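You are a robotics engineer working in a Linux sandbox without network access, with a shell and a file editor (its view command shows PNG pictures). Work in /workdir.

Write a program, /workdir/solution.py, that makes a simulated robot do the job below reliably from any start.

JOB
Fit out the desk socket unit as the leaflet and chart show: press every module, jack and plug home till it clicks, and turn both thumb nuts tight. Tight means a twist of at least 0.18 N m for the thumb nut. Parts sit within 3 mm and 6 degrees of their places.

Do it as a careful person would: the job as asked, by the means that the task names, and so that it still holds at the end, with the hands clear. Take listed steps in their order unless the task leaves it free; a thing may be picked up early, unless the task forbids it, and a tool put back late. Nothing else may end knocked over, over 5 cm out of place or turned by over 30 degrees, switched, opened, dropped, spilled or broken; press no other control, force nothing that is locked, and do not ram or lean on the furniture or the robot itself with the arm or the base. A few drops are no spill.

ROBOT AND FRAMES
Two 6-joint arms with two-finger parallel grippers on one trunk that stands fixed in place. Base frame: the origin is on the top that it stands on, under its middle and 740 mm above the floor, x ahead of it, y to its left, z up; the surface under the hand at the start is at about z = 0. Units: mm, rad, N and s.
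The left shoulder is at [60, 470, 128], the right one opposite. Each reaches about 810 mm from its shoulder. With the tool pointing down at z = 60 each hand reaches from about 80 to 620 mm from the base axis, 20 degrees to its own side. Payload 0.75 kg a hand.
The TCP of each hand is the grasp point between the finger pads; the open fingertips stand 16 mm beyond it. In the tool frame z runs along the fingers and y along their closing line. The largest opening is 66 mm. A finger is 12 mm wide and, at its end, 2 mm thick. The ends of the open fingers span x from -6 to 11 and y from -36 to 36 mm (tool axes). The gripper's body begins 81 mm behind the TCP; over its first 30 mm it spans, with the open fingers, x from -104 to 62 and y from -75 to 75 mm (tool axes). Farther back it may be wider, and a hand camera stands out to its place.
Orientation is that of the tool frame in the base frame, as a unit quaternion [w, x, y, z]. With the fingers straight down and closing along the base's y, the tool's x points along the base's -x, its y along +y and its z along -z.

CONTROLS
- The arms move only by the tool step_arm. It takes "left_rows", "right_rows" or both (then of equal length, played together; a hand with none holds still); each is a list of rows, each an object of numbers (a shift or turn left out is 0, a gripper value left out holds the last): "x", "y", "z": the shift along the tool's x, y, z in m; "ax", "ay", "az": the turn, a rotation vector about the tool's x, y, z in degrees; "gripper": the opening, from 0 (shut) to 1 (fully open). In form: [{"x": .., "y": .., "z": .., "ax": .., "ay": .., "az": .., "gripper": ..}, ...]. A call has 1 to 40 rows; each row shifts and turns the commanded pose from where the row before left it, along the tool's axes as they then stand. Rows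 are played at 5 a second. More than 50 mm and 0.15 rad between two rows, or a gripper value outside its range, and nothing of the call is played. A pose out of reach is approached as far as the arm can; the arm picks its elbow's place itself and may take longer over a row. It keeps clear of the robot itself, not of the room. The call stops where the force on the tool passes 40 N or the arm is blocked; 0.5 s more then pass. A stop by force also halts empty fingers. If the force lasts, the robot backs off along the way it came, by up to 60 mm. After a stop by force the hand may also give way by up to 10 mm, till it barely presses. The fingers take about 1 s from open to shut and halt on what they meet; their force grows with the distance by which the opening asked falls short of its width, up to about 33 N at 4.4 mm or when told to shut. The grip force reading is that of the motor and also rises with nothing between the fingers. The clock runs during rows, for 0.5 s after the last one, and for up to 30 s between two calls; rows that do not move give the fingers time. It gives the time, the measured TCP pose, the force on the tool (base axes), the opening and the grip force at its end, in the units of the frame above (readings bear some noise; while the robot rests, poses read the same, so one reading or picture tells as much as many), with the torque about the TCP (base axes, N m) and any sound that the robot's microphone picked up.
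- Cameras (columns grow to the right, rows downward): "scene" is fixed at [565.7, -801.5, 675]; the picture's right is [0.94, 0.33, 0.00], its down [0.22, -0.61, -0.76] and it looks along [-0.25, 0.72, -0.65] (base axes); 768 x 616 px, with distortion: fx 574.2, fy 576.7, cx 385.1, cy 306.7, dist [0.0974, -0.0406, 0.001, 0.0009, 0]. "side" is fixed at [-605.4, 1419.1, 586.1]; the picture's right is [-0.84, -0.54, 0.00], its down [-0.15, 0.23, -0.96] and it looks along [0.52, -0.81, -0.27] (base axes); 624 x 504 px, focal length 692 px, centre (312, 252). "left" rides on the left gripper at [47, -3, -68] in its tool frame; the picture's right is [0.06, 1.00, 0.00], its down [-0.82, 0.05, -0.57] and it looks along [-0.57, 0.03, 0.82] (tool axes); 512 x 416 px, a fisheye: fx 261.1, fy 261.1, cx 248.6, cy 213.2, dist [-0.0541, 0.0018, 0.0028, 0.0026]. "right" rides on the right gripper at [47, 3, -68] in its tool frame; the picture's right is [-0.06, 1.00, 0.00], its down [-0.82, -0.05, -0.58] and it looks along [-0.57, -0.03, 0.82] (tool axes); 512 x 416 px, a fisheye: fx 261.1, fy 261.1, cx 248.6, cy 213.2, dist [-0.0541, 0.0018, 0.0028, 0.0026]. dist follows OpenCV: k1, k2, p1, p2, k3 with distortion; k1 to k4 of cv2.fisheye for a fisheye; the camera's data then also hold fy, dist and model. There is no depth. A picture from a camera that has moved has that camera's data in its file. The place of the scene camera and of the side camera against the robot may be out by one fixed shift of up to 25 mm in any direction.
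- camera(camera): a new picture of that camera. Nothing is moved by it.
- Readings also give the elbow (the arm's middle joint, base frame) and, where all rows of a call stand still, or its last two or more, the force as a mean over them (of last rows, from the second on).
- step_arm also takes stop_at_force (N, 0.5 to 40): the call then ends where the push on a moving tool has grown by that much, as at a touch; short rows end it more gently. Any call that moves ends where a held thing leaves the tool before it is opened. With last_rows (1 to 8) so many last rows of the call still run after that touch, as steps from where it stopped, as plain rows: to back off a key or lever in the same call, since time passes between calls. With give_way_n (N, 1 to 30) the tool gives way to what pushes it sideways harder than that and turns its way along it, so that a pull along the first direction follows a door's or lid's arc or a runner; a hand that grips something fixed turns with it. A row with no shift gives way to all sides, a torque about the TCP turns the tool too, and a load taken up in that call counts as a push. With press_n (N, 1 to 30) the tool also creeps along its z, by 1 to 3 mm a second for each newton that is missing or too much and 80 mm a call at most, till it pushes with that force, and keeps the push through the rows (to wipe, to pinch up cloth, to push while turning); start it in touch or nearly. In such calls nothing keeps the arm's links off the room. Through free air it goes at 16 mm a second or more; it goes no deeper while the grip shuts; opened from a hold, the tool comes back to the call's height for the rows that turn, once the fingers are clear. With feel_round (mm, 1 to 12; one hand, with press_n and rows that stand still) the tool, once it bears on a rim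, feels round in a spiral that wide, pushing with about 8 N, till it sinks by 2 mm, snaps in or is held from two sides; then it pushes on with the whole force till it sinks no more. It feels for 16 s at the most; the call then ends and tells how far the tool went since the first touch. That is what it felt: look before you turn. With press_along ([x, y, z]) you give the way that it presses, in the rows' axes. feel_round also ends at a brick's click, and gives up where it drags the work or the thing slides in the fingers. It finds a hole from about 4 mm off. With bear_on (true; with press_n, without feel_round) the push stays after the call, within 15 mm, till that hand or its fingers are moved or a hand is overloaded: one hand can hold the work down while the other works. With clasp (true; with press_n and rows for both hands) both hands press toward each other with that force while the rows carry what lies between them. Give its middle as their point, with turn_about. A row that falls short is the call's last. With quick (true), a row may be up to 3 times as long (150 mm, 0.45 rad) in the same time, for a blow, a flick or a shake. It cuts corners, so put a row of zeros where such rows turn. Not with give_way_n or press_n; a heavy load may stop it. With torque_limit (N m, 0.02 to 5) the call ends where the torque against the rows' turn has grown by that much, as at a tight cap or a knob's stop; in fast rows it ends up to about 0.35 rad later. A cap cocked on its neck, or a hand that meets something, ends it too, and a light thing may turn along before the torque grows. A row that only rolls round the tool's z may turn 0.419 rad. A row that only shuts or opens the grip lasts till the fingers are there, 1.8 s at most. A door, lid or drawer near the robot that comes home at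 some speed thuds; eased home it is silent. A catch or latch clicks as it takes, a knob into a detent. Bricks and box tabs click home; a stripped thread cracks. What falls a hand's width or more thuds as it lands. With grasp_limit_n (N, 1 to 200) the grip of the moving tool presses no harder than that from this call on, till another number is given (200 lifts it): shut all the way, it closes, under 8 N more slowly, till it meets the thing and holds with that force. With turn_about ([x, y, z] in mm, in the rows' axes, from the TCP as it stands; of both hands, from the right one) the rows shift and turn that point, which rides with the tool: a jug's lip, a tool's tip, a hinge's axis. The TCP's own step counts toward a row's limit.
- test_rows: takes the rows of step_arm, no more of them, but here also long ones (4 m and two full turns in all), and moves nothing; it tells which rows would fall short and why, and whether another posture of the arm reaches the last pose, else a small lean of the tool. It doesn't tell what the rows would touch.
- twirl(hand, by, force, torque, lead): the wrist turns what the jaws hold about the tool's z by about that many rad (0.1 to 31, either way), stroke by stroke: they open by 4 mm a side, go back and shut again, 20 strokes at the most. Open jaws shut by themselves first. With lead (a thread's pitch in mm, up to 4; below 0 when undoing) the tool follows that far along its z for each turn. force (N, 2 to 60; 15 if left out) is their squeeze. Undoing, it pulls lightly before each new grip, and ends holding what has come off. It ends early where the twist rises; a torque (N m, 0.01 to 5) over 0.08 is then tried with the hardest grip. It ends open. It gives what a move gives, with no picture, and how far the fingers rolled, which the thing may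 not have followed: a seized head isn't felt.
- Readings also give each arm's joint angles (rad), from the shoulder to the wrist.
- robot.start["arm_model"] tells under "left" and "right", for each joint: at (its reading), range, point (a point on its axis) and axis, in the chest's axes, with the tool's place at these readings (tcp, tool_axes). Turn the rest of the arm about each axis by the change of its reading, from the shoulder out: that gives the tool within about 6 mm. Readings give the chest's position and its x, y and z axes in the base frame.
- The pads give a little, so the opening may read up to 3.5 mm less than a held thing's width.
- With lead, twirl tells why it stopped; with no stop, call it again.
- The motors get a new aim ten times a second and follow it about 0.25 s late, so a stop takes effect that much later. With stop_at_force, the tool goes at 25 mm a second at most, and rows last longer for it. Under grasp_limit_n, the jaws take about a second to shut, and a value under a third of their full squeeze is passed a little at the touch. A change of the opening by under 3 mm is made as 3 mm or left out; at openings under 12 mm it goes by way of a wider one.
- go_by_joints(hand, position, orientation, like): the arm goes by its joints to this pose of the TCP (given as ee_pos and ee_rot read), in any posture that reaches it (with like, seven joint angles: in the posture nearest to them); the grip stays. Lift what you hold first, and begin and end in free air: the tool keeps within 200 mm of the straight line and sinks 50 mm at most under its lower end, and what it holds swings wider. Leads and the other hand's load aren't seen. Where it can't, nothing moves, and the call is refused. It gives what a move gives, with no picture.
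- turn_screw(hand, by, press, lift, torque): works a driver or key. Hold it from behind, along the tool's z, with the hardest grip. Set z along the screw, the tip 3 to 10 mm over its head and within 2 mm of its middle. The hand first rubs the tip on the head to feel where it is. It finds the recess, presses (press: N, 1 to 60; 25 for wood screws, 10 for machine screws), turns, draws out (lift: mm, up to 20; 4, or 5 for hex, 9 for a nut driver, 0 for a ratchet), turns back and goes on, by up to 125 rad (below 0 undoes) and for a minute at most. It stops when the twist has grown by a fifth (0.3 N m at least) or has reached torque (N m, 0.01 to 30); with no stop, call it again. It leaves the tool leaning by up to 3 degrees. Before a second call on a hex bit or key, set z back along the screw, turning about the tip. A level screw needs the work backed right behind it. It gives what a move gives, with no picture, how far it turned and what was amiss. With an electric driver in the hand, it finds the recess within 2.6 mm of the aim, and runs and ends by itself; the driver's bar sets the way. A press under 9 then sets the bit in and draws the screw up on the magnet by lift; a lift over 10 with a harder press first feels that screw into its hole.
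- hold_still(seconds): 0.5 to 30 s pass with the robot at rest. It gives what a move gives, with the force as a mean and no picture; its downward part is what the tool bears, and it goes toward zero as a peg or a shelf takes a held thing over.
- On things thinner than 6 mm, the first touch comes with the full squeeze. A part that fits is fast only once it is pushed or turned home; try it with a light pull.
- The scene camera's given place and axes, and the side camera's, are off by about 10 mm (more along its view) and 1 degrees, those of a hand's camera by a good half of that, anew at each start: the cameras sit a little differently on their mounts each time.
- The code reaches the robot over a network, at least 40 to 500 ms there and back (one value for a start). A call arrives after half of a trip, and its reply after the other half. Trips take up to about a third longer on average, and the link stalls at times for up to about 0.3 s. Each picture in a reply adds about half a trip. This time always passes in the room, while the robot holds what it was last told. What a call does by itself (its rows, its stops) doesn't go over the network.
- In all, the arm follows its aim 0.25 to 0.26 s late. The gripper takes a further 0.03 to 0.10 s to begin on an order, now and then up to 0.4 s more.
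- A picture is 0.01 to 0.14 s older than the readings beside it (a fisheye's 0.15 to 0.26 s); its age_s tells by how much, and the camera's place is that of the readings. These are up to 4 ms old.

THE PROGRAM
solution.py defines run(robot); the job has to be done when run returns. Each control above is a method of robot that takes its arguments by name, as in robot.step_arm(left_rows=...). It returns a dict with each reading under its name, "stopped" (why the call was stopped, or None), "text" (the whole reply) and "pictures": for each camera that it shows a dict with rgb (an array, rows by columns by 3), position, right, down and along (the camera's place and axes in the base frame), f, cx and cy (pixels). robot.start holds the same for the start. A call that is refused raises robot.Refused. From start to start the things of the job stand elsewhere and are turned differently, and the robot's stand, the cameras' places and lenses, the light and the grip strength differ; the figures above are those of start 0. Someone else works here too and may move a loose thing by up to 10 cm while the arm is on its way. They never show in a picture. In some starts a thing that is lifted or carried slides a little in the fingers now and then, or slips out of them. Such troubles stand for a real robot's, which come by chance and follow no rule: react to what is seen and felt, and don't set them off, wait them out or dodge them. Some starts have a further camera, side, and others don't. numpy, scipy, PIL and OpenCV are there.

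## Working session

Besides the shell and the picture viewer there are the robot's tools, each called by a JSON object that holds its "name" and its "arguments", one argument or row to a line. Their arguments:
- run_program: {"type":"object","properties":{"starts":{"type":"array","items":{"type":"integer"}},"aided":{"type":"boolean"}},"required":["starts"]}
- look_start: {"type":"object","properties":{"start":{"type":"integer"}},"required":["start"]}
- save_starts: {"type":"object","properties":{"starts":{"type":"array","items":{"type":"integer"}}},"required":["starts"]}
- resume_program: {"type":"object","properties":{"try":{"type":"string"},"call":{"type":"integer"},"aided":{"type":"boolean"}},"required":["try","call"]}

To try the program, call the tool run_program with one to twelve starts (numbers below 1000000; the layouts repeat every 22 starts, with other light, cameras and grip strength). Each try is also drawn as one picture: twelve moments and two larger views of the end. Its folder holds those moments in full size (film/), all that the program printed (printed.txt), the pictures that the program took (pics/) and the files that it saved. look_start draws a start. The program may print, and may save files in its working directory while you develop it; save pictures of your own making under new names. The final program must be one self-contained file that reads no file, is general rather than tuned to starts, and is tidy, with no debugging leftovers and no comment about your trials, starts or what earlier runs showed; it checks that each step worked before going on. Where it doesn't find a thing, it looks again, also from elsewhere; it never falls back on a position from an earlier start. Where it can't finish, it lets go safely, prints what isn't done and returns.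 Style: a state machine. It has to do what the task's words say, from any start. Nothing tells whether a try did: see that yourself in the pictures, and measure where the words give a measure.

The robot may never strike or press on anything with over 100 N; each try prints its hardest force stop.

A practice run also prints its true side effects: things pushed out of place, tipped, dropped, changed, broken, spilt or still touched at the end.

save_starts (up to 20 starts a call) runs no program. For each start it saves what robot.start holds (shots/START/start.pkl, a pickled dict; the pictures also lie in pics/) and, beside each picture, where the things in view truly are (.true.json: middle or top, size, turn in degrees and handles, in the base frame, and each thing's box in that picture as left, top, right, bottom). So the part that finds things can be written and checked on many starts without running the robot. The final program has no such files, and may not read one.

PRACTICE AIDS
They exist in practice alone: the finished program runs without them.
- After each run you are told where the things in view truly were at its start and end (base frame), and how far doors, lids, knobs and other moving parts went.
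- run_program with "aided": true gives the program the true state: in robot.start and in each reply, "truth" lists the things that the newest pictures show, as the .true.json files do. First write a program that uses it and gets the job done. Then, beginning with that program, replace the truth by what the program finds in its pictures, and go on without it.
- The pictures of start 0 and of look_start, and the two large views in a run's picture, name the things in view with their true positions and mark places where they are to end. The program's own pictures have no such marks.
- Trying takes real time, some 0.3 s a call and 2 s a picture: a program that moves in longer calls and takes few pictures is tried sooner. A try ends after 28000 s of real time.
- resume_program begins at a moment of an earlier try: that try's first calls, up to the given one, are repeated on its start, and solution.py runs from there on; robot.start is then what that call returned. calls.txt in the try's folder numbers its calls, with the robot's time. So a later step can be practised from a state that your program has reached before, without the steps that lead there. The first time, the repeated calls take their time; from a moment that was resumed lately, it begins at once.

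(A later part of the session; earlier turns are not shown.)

View /workdir/v/a.png

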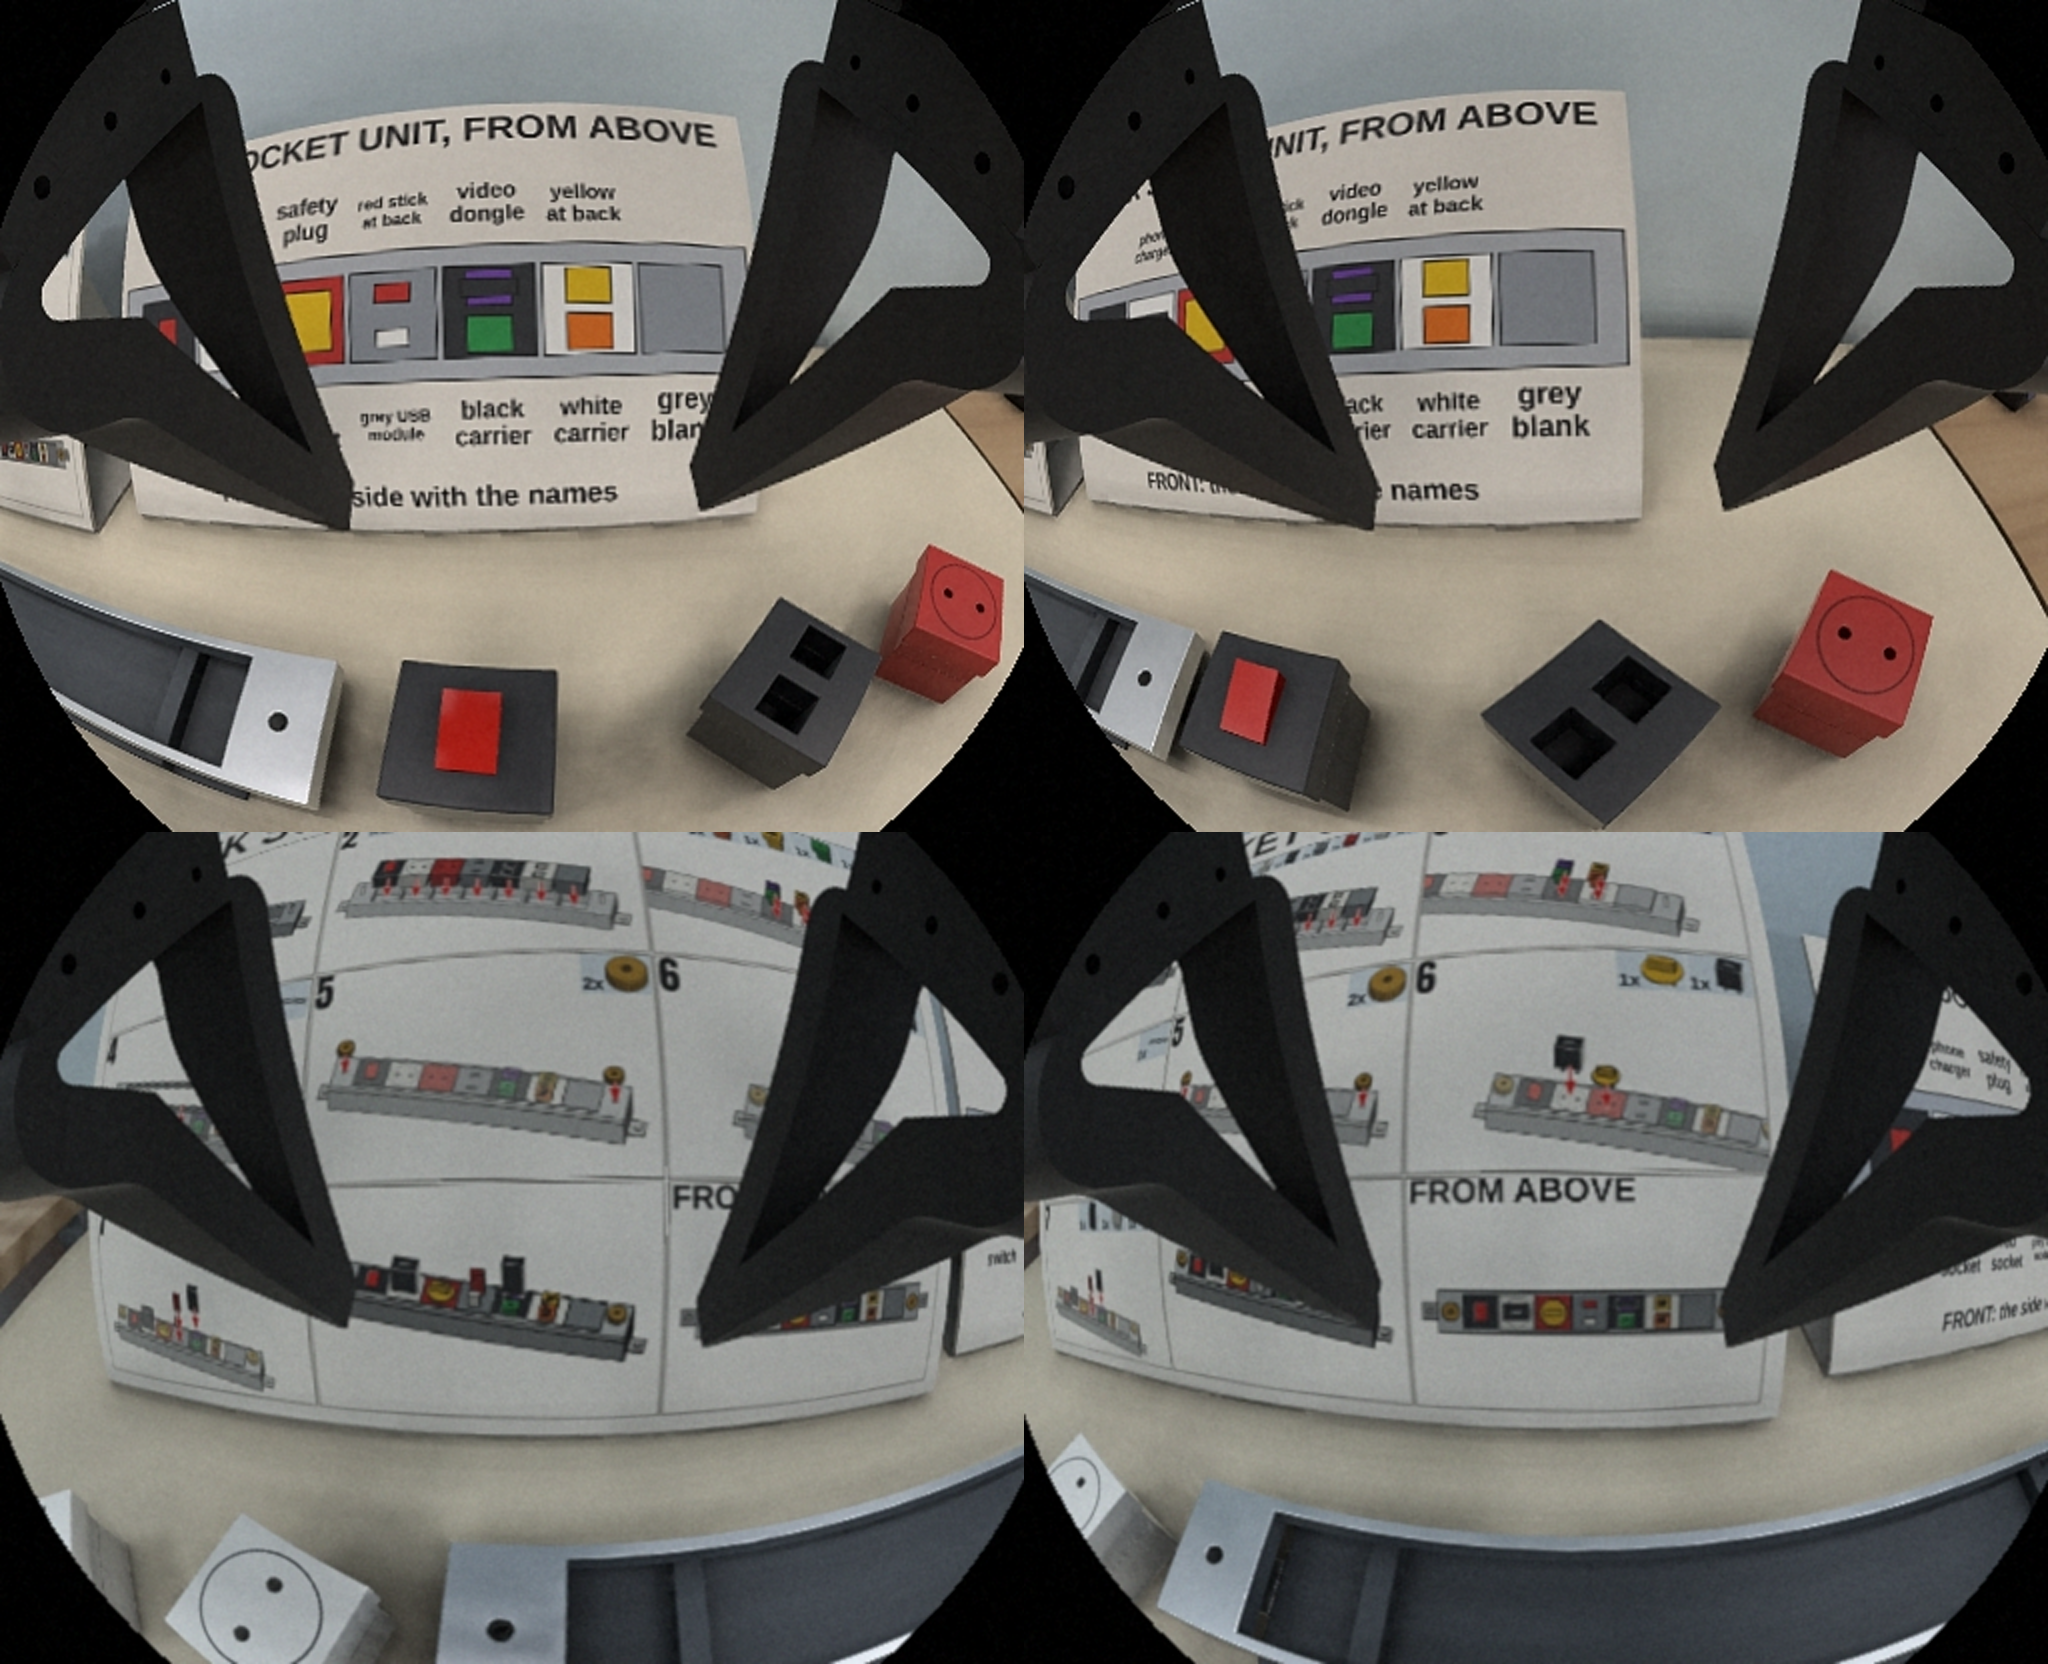

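View /workdir/v/b.png

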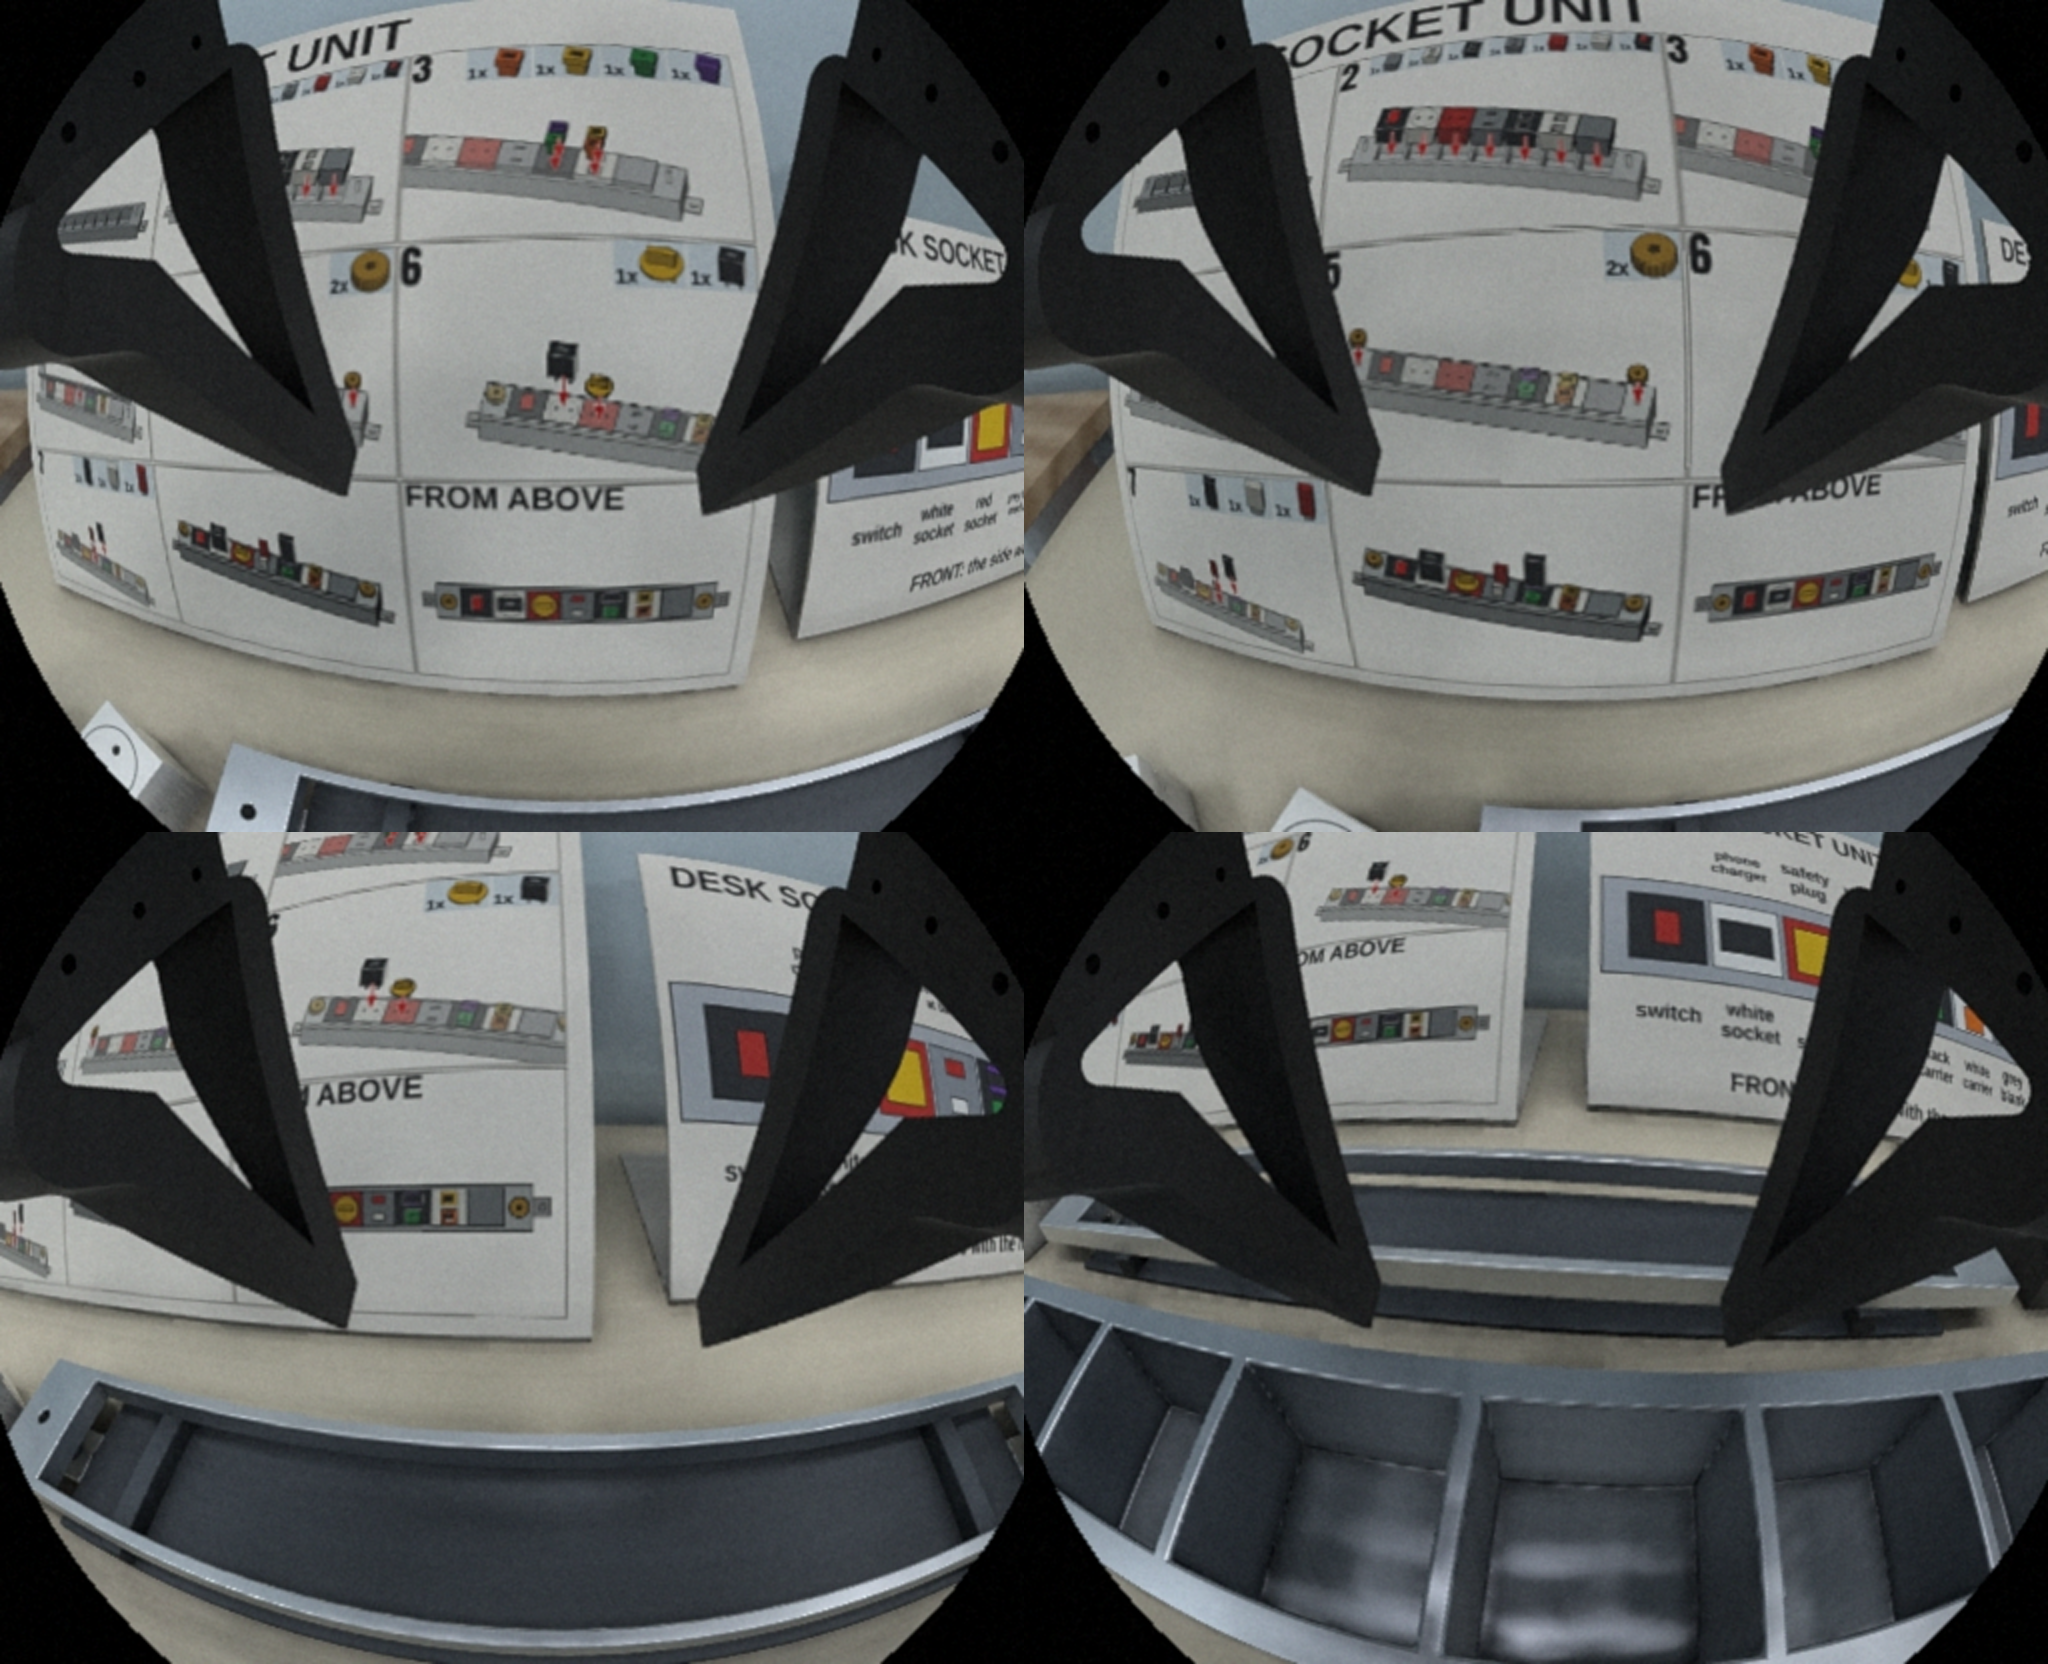

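```bash
cd /workdir; which gcc cc g++ clang tcc
python3 - <<'EOF'
import pickle,numpy as np
for s in [0,1,2,4,5]:
    d=pickle.load(open(f'/workdir/shots/{s}/start.pkl','rb'))
    for h in ['left','right']:
        m=d['arm_model'][h]; P=np.array(m['point']); 
        print(s,h,m['at'],P[0],P[1],np.linalg.norm(P[3]-P[1]).round(2),np.linalg.norm(P[5]-P[3]).round(2),np.linalg.norm(np.array(m['tcp'])-P[5]).round(2), d['chest position'],d[h+'_ee_pos'],m['tcp'])
        c=d['pictures'][h]
        T=np.array(m['tool_axes']).T
        print('    ',(T.T@(c['position']-np.array(d[h+'_ee_pos']))).round(1),(T.T@c['right']).round(3),(T.T@c['along']).round(3),c['f'],c['fy'],c['cx'],c['cy'],c['dist'],c['rgb'].shape)
EOF
```

```text
0 left [0.66933, -0.0178, 0.0, 1.39923, -0.00052, 1.775, 0.66654] [ 60. 470. -48.] [ 60. 470.   0.] 305.84 300.03 199.72 [0.1, 0.0, 128.0] [331.5, 255.4, 285.9] [331.4, 255.5, 157.8]
     [ 47.4  -3.9 -69.4] [0.06  0.998 0.001] [-0.575  0.034  0.817] 261.1 261.1 248.6 213.2 [-0.0541  0.0018  0.0028  0.0026] (416, 512, 3)
0 right [1.09188, 0.62134, 0.0, 0.51749, 0.0007, 2.02039, 1.08699] [  60. -470.  -48.] [  60. -470.    0.] 305.91 299.99 199.73 [0.1, 0.0, 128.0] [286.8, -33.2, 263.1] [286.7, -33.3, 135.2]
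     [ 47.2   4.1 -69.3] [-0.059  0.998  0.   ] [-0.575 -0.035  0.817] 261.1 261.1 248.6 213.2 [-0.0541  0.0018  0.0028  0.0026] (416, 512, 3)
1 left [0.88994, 0.2056, 0.0, 1.20532, 0.0007, 1.74585, 0.88506] [ 60. 470. -48.] [ 60. 470.   0.] 305.92 300.01 199.72 [-0.0, 0.1, 127.9] [319.7, 149.2, 257.8] [319.7, 149.2, 129.6]
     [ 47.9  -2.1 -69.5] [ 0.059  0.998 -0.   ] [-0.576  0.034  0.817] 261.1 261.1 248.6 213.2 [-0.0541  0.0018  0.0028  0.0026] (416, 512, 3)
1 right [0.94946, 0.53459, 0.0, 0.77405, 0.00105, 1.8504, 0.94405] [  60. -470.  -48.] [  60. -470.    0.] 305.83 299.98 199.73 [-0.0, 0.1, 127.9] [345.3, -71.3, 233.9] [345.3, -71.2, 105.9]
     [ 46.1   2.3 -69.1] [-0.06   0.998 -0.001] [-0.576 -0.034  0.817] 261.1 261.1 248.6 213.2 [-0.0541  0.0018  0.0028  0.0026] (416, 512, 3)
2 left [0.89099, 0.23003, 0.0, 1.1198, 0.00105, 1.80834, 0.88715] [ 60. 470. -48.] [ 60. 470.   0.] 305.92 299.98 199.83 [0.1, -0.0, 127.9] [321.5, 146.6, 272.6] [321.3, 146.5, 144.6]
     [ 48.4  -3.4 -69.5] [0.06  0.998 0.001] [-0.574  0.034  0.818] 261.1 261.1 248.6 213.2 [-0.0541  0.0018  0.0028  0.0026] (416, 512, 3)
2 right [0.90565, 0.28309, 0.0, 1.17216, 0.00087, 1.70379, 0.89972] [  60. -470.  -48.] [  60. -470.    0.] 305.91 300.01 199.83 [0.1, -0.0, 127.9] [328.8, -127.0, 234.2] [328.7, -127.2, 106.3]
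     [ 46.3   3.1 -69.1] [-0.06   0.998  0.001] [-0.574 -0.035  0.818] 261.1 261.1 248.6 213.2 [-0.0541  0.0018  0.0028  0.0026] (416, 512, 3)
4 left [0.67457, -0.01833, 0.0, 1.56765, 0.00035, 1.60675, 0.67213] [ 60. 470. -48.] [ 60. 470.   0.] 305.92 300.03 199.72 [-0.1, -0.2, 128.2] [334.1, 250.8, 235.8] [334.2, 250.7, 107.8]
     [ 47.9  -2.8 -69. ] [ 0.06   0.998 -0.001] [-0.574  0.035  0.818] 261.1 261.1 248.6 213.2 [-0.0541  0.0018  0.0028  0.0026] (416, 512, 3)
4 right [0.93113, 0.42324, 0.0, 0.95522, -0.0007, 1.77867, 0.92433] [  60. -470.  -48.] [  60. -470.    0.] 305.88 299.99 199.72 [-0.1, -0.2, 128.2] [340.0, -93.6, 234.8] [340.0, -93.9, 106.7]
     [ 46.    2.4 -69. ] [-0.06   0.998 -0.001] [-0.574 -0.034  0.818] 261.1 261.1 248.6 213.2 [-0.0541  0.0018  0.0028  0.0026] (416, 512, 3)
5 left [0.88314, 0.18727, 0.0, 1.14965, -0.00052, 1.82108, 0.87842] [ 60. 470. -48.] [ 60. 470.   0.] 305.89 299.97 199.73 [0.2, 0.0, 127.9] [315.8, 158.9, 281.5] [315.9, 158.7, 153.5]
     [ 45.9  -3.5 -69.7] [ 0.058  0.998 -0.001] [-0.574  0.034  0.818] 261.1 261.1 248.6 213.2 [-0.0541  0.0018  0.0028  0.0026] (416, 512, 3)
5 right [0.94894, 0.53425, 0.0, 0.77545, 0.0007, 1.85005, 0.9437] [  60. -470.  -48.] [  60. -470.    0.] 305.85 300.04 199.73 [0.2, 0.0, 127.9] [345.6, -71.0, 233.4] [345.5, -71.5, 105.6]
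     [ 48.1   2.9 -69.4] [-0.061  0.998 -0.001] [-0.574 -0.035  0.818] 261.1 261.1 248.6 213.2 [-0.0541  0.0018  0.0028  0.0026] (416, 512, 3)which: no gcc in (/usr/local/sbin:/usr/local/bin:/usr/sbin:/usr/bin:/sbin:/bin)
which: no cc in (/usr/local/sbin:/usr/local/bin:/usr/sbin:/usr/bin:/sbin:/bin)
which: no g++ in (/usr/local/sbin:/usr/local/bin:/usr/sbin:/usr/bin:/sbin:/bin)
which: no clang in (/usr/local/sbin:/usr/local/bin:/usr/sbin:/usr/bin:/sbin:/bin)
which: no tcc in (/usr/local/sbin:/usr/local/bin:/usr/sbin:/usr/bin:/sbin:/bin)
```

```bash
mkdir -p /workdir/src /workdir/exp; cd /workdir; cat > src/a_geom.py <<'EOF'
import math
import re

import cv2
import numpy as np
from scipy.spatial.transform import Rotation

HANDS = ("left", "right")
OTHER = {"left": "right", "right": "left"}
EX, EY, EZ = np.eye(3)


# ---------------------------------------------------------------- poses (4 x 4, millimetres)

def rot_x(a):
    c, s = math.cos(a), math.sin(a)
    return np.array([[1, 0, 0], [0, c, -s], [0, s, c]])


def rot_y(a):
    c, s = math.cos(a), math.sin(a)
    return np.array([[c, 0, s], [0, 1, 0], [-s, 0, c]])


def rot_z(a):
    c, s = math.cos(a), math.sin(a)
    return np.array([[c, -s, 0], [s, c, 0], [0, 0, 1]])


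def exp_rot(v):
    return cv2.Rodrigues(np.asarray(v, float))[0]


def log_rot(R):
    return Rotation.from_matrix(R).as_rotvec()


def pose(p=(0, 0, 0), R=None):
    T = np.eye(4)
    T[:3, 3] = p
    if R is not None:
        T[:3, :3] = R
    return T


def inv(T):
    R = T[:3, :3].T
    return pose(-R @ T[:3, 3], R)


def apply(T, P):
    return np.asarray(P, float) @ T[:3, :3].T + T[:3, 3]


def shifted(T, d):
    return pose(T[:3, 3] + d, T[:3, :3])


def nudged(T, x):
    """T shifted by x[:3] and turned about its own origin by x[3:], both in the outer axes."""
    return pose(T[:3, 3] + x[:3], exp_rot(x[3:]) @ T[:3, :3])


def difference(A, B):
    """The nudge that takes B to A."""
    return np.r_[A[:3, 3] - B[:3, 3], log_rot(A[:3, :3] @ B[:3, :3].T)]


def unit(v):
    v = np.asarray(v, float)
    return v / (np.linalg.norm(v, axis=-1, keepdims=True) + 1e-12)


norm = np.linalg.norm
rad = math.radians
DOWN = np.diag([-1.0, 1.0, -1.0])
EOF
cat > exp/base.py <<'EOF'
import sys; sys.path.insert(0,'/workdir/src')
from a_geom import *
import pickle, time
SIGN={'left':-1,'right':1}
SH={'left':np.array([60,470,128.]),'right':np.array([60,-470,128.])}
LO=np.array([-3.054,-1.815,0.035,-3.054,-1.832,-3.054]); HI=np.array([3.054,1.221,3.106,3.054,2.199,3.054])
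L1=math.hypot(60,300); A1=math.atan2(60,300); L2=300.; L3=199.75
def fk(h,q):
    s=SIGN[h]; R0=rot_z(s*q[0]); R1=R0@rot_y(q[1]); e=SH[h]+R1@[60,0,300]
    R2=R1@rot_y(q[2]); w=e+R2[:,2]*L2; R=R2@rot_z(s*q[3])@rot_y(q[4])@rot_z(s*q[5])
    return pose(w+R[:,2]*L3,R)
def ik(h,T):
    s=SIGN[h]; w=T[:3,3]-T[:3,2]*L3-SH[h]; az=math.atan2(w[1],w[0]); r=math.hypot(w[0],w[1]); d=norm(w)
    c=(d*d-L1*L1-L2*L2)/(2*L1*L2)
    if abs(c)>1: return None
    b=math.acos(c); a=math.atan2(r,w[2])-math.atan2(L2*math.sin(b),L1+L2*c)
    q1=a-A1; q2=b+A1
    M=(rot_z(az)@rot_y(q1+q2)).T@T[:3,:3]
    q4=math.acos(np.clip(M[2,2],-1,1)); q3=math.atan2(M[1,2],M[0,2]); q5=math.atan2(M[2,1],-M[2,0])
    return np.array([s*az,q1,q2,s*q3,q4,s*q5])
def Rq(q): return Rotation.from_quat([q[1],q[2],q[3],q[0]]).as_matrix()
def tool(p,yaw=0,tilt=0,roll=0): return pose(p,rot_z(rad(yaw))@rot_y(rad(tilt))@rot_x(rad(roll))@DOWN)
class Rob:
    def __init__(s,robot):
        s.r=robot; s.last=robot.start; s.log=[]; s.cmd={h:s.T(h) for h in HANDS}; s.npic=0
    def T(s,h): return pose(s.last[h+'_ee_pos'],Rq(s.last[h+'_ee_rot']))
    def q(s,h): return np.delete(s.last[h+'_joint angles'],2)
    def rows(s,h,Ts,step=35,astep=0.13):
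        rows=[]; C=s.cmd[h]
        for T in Ts:
            d=difference(T,C); n=int(max(1,np.ceil(norm(d[:3])/step),np.ceil(norm(d[3:])/astep))); C0=C
            for i in range(1,n+1):
                N=nudged(C0,d*i/n); D=inv(C)@N; a=np.degrees(log_rot(D[:3,:3])); p=D[:3,3]/1000
                rows.append(dict(x=float(p[0]),y=float(p[1]),z=float(p[2]),ax=float(a[0]),ay=float(a[1]),az=float(a[2]))); C=N
        return rows,C
    def go(s,h,*Ts,grip=None,rest=0,step=35,**k):
        rows,C=s.rows(h,Ts,step); rows+=[{} for _ in range(rest)]
        for r in rows:
            if not r: r['x']=0.0
            if grip is not None: r['gripper']=grip
        for i in range(0,len(rows),40):
            r=s.r.step_arm(**{h+'_rows':rows[i:i+40]},**k); s.last=r
            if r['stopped']: break
        s.cmd[h]=C
        if r['stopped']: print('STOP',r['stopped']); s.cmd[h]=s.T(h)
        ex=[l for l in r['text'].split('\n') if not re.match(r'(t:|left_|right_|chest|(left|right) joints allow)',l)]
        if ex and not r['stopped']: print('TEXT',ex)
        s.log.append(dict(kind='go',h=h,cmd=C,res={k:v for k,v in r.items() if k not in('pictures',)}))
        return r
    def pic(s,h,tag=''):
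        r=s.r.camera(camera=h); p=r['pictures'][h]
        s.log.append(dict(kind='pic',h=h,tag=tag,pic={**p,'rgb':cv2.imencode('.png',p['rgb'])[1]},res={k:v for k,v in s.last.items() if k not in('pictures',)},truth=r.get('truth'),cmd=s.cmd.get(h)))
        return p
    def save(s): pickle.dump(s.log,open('log.pkl','wb'))
EOF
cat > solution.py <<'EOF'
import sys; sys.path.insert(0,'/workdir/exp')
from base import *
def run(robot):
    R=Rob(robot); t0=time.time()
    rng=np.random.default_rng(0)
    fr=[t for t in robot.start['truth'] if t['name']=='top frame'][0]['centre']
    x0,y0=fr[0]-110,fr[1]
    for h,s in (('left',1),('right',-1)):
        o=OTHER[h]
        R.go(o,tool([300,-s*400,250]))
        R.go(h,tool([x0-20,y0+s*120,150]))
        print(h,'fk check',difference(fk(h,R.q(h)),R.T(h)).round(3),ik(h,R.T(h))-R.q(h))
        # small moves
        base=tool([x0,y0+s*100,110],yaw=0)
        R.go(h,base)
        for k in range(3):
            R.go(h,base,rest=5)
        for ax in range(3):
            for d in [1,2,3,4,6,4,3,2,1,0,-1,-2,-3,0]:
                R.go(h,shifted(base,np.eye(3)[ax]*d))
        for i in range(26):
            for _ in range(1000):
                T=tool([x0+rng.uniform(-130,40),y0+s*rng.uniform(0,260),rng.uniform(120,220)],yaw=rng.uniform(-110,110),tilt=rng.uniform(-12,12),roll=rng.uniform(-15,15))
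                q=ik(h,T)
                if q is not None and (q>LO+.15).all() and (q<HI-.15).all() and q[2]>0.6: break
            R.go(h,T,rest=1); R.pic(h)
        R.go(h,tool([300,s*300,250]))
    R.save(); print('real',time.time()-t0,t0)
EOF
```

```text
(no output)
```

{"name": "run_program", "arguments": {
  "starts": [0,10],
  "aided": true
}}

```text
start 0: the program ran to its end; ended at 340 s after 202 calls; force stops 0; side effects: none; picture: runs/004_start0/film.png
truly, at the start (base frame, mm): top frame middle [445.0, -15.0, 17.0], turned -90.0 degrees; switch module middle [444.0, -270.0, 24.0], turned -92.0 degrees; socket module middle [434.0, 233.0, 21.0], turned 162.0 degrees; socket module middle [464.0, -457.0, 21.0], turned 51.0 degrees; charging module middle [73.0, 151.0, 21.0], turned -139.0 degrees; jack carrier middle [453.0, -371.0, 21.0], turned -135.0 degrees; jack carrier middle [415.0, 333.0, 21.0], turned 125.0 degrees; blank module middle [104.0, 253.0, 21.0], turned -152.0 degrees; network jack middle [339.0, 371.0, 9.0], turned 66.0 degrees; video jack middle [292.0, 197.0, 9.0], turned 101.0 degrees; network jack middle [198.0, 174.0, 9.0], turned 64.0 degrees; audio jack middle [142.0, -95.0, 9.0], turned -145.0 degrees; memory stick middle [235.0, 5.0, 40.0], turned -90.0 degrees; receiver dongle middle [283.0, -248.0, 4.0], turned 116.0 degrees; video dongle middle [235.0, -95.0, 50.0], turned -90.0 degrees; phone charger middle [322.0, -352.0, 12.0], turned 32.0 degrees
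truly, at the end (base frame, mm): top frame middle [445.0, -15.0, 17.0], turned -90.0 degrees; switch module middle [444.0, -270.0, 24.0], turned -92.0 degrees; socket module middle [434.0, 233.0, 21.0], turned 162.0 degrees; socket module middle [464.0, -457.0, 21.0], turned 51.0 degrees; charging module middle [73.0, 151.0, 21.0], turned -139.0 degrees; jack carrier middle [453.0, -371.0, 21.0], turned -135.0 degrees; jack carrier middle [415.0, 333.0, 21.0], turned 125.0 degrees; blank module middle [104.0, 253.0, 21.0], turned -152.0 degrees; network jack middle [339.0, 371.0, 9.0], turned 66.0 degrees; video jack middle [292.0, 197.0, 9.0], turned 101.0 degrees; network jack middle [198.0, 174.0, 9.0], turned 64.0 degrees; audio jack middle [142.0, -95.0, 9.0], turned -145.0 degrees; memory stick middle [235.0, 5.0, 40.0], turned -90.0 degrees; receiver dongle middle [283.0, -248.0, 4.0], turned 116.0 degrees; video dongle middle [235.0, -95.0, 50.0], turned -90.0 degrees; phone charger middle [322.0, -352.0, 12.0], turned 32.0 degrees
left fk check [ 0.216 -0.617 -0.439  0.001  0.    -0.   ] [-4.01528594e-04 -2.88141026e-03  2.81625375e-03  7.01957742e-06
 -6.45164014e-04  4.95757091e-05]
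TEXT ['left hand out of reach, approached as far as the arm can: row 18 (row 18: joint 6 at its end (1 is at the shoulder); short by 3.0 mm and 0.052 rad)']
TEXT ['left hand out of reach, approached as far as the arm can: row 24 (row 24: joint 6 at its end (1 is at the shoulder); short by 3.0 mm and 0.07 rad)']
TEXT ['left hand out of reach, approached as far as the arm can: row 1 (row 1: joint 6 at its end (1 is at the shoulder); short by 11.0 mm and 0.122 rad)']
TEXT ['left hand out of reach, approached as far as the arm can: row 1 (row 1: joint 6 at its end (1 is at the shoulder); short by 13.0 mm and 0.122 rad)']
TEXT ['left hand out of reach, approached as far as the arm can: row 17 (row 17: joint 6 at its end (1 is at the shoulder); short by 6.0 mm and 0.122 rad)']
TEXT ['left hand out of reach, approached as far as the arm can: row 8 (row 8: joint 6 at its end (1 is at the shoulder); short by 12.0 mm and 0.122 rad)']
TEXT ['left hand out of reach, approached as far as the arm can: row 1 (row 1: the arm is stretched; short by 8.0 mm and 0.0 rad)']
right fk check [ 0.003  0.257 -0.328 -0.002 -0.    -0.001] [-0.00093076 -0.00173761  0.00135119  0.00119589 -0.0008987  -0.00192396]
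TEXT ['right hand out of reach, approached as far as the arm can: row 4 (row 4: joint 6 at its end (1 is at the shoulder); short by 6.0 mm and 0.14 rad)']
TEXT ['right hand out of reach, approached as far as the arm can: row 1 (row 1: joint 6 at its end (1 is at the shoulder); short by 12.0 mm and 0.122 rad)']
TEXT ['right hand out of reach, approached as far as the arm can: row 1 (row 1: joint 6 at its end (1 is at the shoulder); short by 11.0 mm and 0.122 rad)']
TEXT ['right hand out of reach, approached as far as the arm can: row 1 (row 1: joint 6 at its end (1 is at the shoulder); short by 13.0 mm and 0.122 rad)']
real 283.2306718826294 1798240579.6647863

start 10: the program ran to its end; ended at 263 s after 202 calls; force stops 0; side effects: none; picture: runs/004_start10/film.png
truly, at the start (base frame, mm): top frame middle [395.0, -65.0, 17.0], turned -90.0 degrees; switch module middle [62.0, -233.0, 24.0], turned 56.0 degrees; socket module middle [408.0, 209.0, 21.0], turned 161.0 degrees; socket module middle [347.0, -420.0, 21.0], turned -12.0 degrees; charging module middle [307.0, 323.0, 21.0], turned 120.0 degrees; jack carrier middle [257.0, -449.0, 21.0], turned -79.0 degrees; jack carrier middle [188.0, 330.0, 21.0], turned 130.0 degrees; blank module middle [18.0, 114.0, 21.0], turned -28.0 degrees; network jack middle [287.0, 218.0, 9.0], turned 86.0 degrees; video jack middle [231.0, 90.0, 9.0], turned -86.0 degrees; network jack middle [230.0, 37.0, 9.0], turned -86.0 degrees; audio jack middle [239.0, -44.0, 9.0], turned 158.0 degrees; memory stick middle [185.0, -45.0, 40.0], turned -90.0 degrees; receiver dongle middle [452.0, -221.0, 4.0], turned -121.0 degrees; video dongle middle [185.0, -145.0, 50.0], turned -90.0 degrees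; phone charger middle [371.0, -339.0, 12.0], turned -90.0 degrees
truly, at the end (base frame, mm): top frame middle [395.0, -65.0, 17.0], turned -90.0 degrees; switch module middle [62.0, -233.0, 24.0], turned 56.0 degrees; socket module middle [408.0, 209.0, 21.0], turned 161.0 degrees; socket module middle [347.0, -420.0, 21.0], turned -12.0 degrees; charging module middle [307.0, 323.0, 21.0], turned 120.0 degrees; jack carrier middle [257.0, -449.0, 21.0], turned -79.0 degrees; jack carrier middle [188.0, 330.0, 21.0], turned 130.0 degrees; blank module middle [18.0, 114.0, 21.0], turned -28.0 degrees; network jack middle [287.0, 218.0, 9.0], turned 86.0 degrees; video jack middle [231.0, 90.0, 9.0], turned -86.0 degrees; network jack middle [230.0, 37.0, 9.0], turned -86.0 degrees; audio jack middle [239.0, -44.0, 9.0], turned 158.0 degrees; memory stick middle [185.0, -45.0, 40.0], turned -90.0 degrees; receiver dongle middle [452.0, -221.0, 4.0], turned -121.0 degrees; video dongle middle [185.0, -145.0, 50.0], turned -90.0 degrees; phone charger middle [371.0, -339.0, 12.0], turned -90.0 degrees
left fk check [-0.099 -0.683  0.262 -0.001  0.    -0.002] [-0.0004674  -0.00130207  0.00288985 -0.00089236 -0.00068069  0.00162538]
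TEXT ["left hand out of reach, approached as far as the arm can: row 15 (row 15: the arm would meet the robot's body; short by 8.0 mm and 0.087 rad)"]
right fk check [ 0.178  0.226 -0.084  0.     0.002 -0.002] [ 0.00089352 -0.00136693  0.00134961 -0.00154934 -0.00059527 -0.00022397]
TEXT ["right hand out of reach, approached as far as the arm can: row 5 (row 5: the arm would meet the robot's body; short by 10.0 mm and 0.035 rad)"]
TEXT ['right hand out of reach, approached as far as the arm can: row 4 (row 4: joint 6 at its end (1 is at the shoulder); short by 6.0 mm and 0.122 rad)']
TEXT ['right hand out of reach, approached as far as the arm can: row 1 (row 1: joint 6 at its end (1 is at the shoulder); short by 11.0 mm and 0.122 rad)']
TEXT ['right hand out of reach, approached as far as the arm can: row 1 (row 1: joint 6 at its end (1 is at the shoulder); short by 11.0 mm and 0.122 rad)']
TEXT ['right hand out of reach, approached as far as the arm can: row 1 (row 1: joint 6 at its end (1 is at the shoulder); short by 13.0 mm and 0.122 rad)']
TEXT ['right hand out of reach, approached as far as the arm can: row 18 (row 18: joint 6 at its end (1 is at the shoulder); short by 2.0 mm and 0.122 rad)']
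real 241.95641922950745 1798240579.3984067
```

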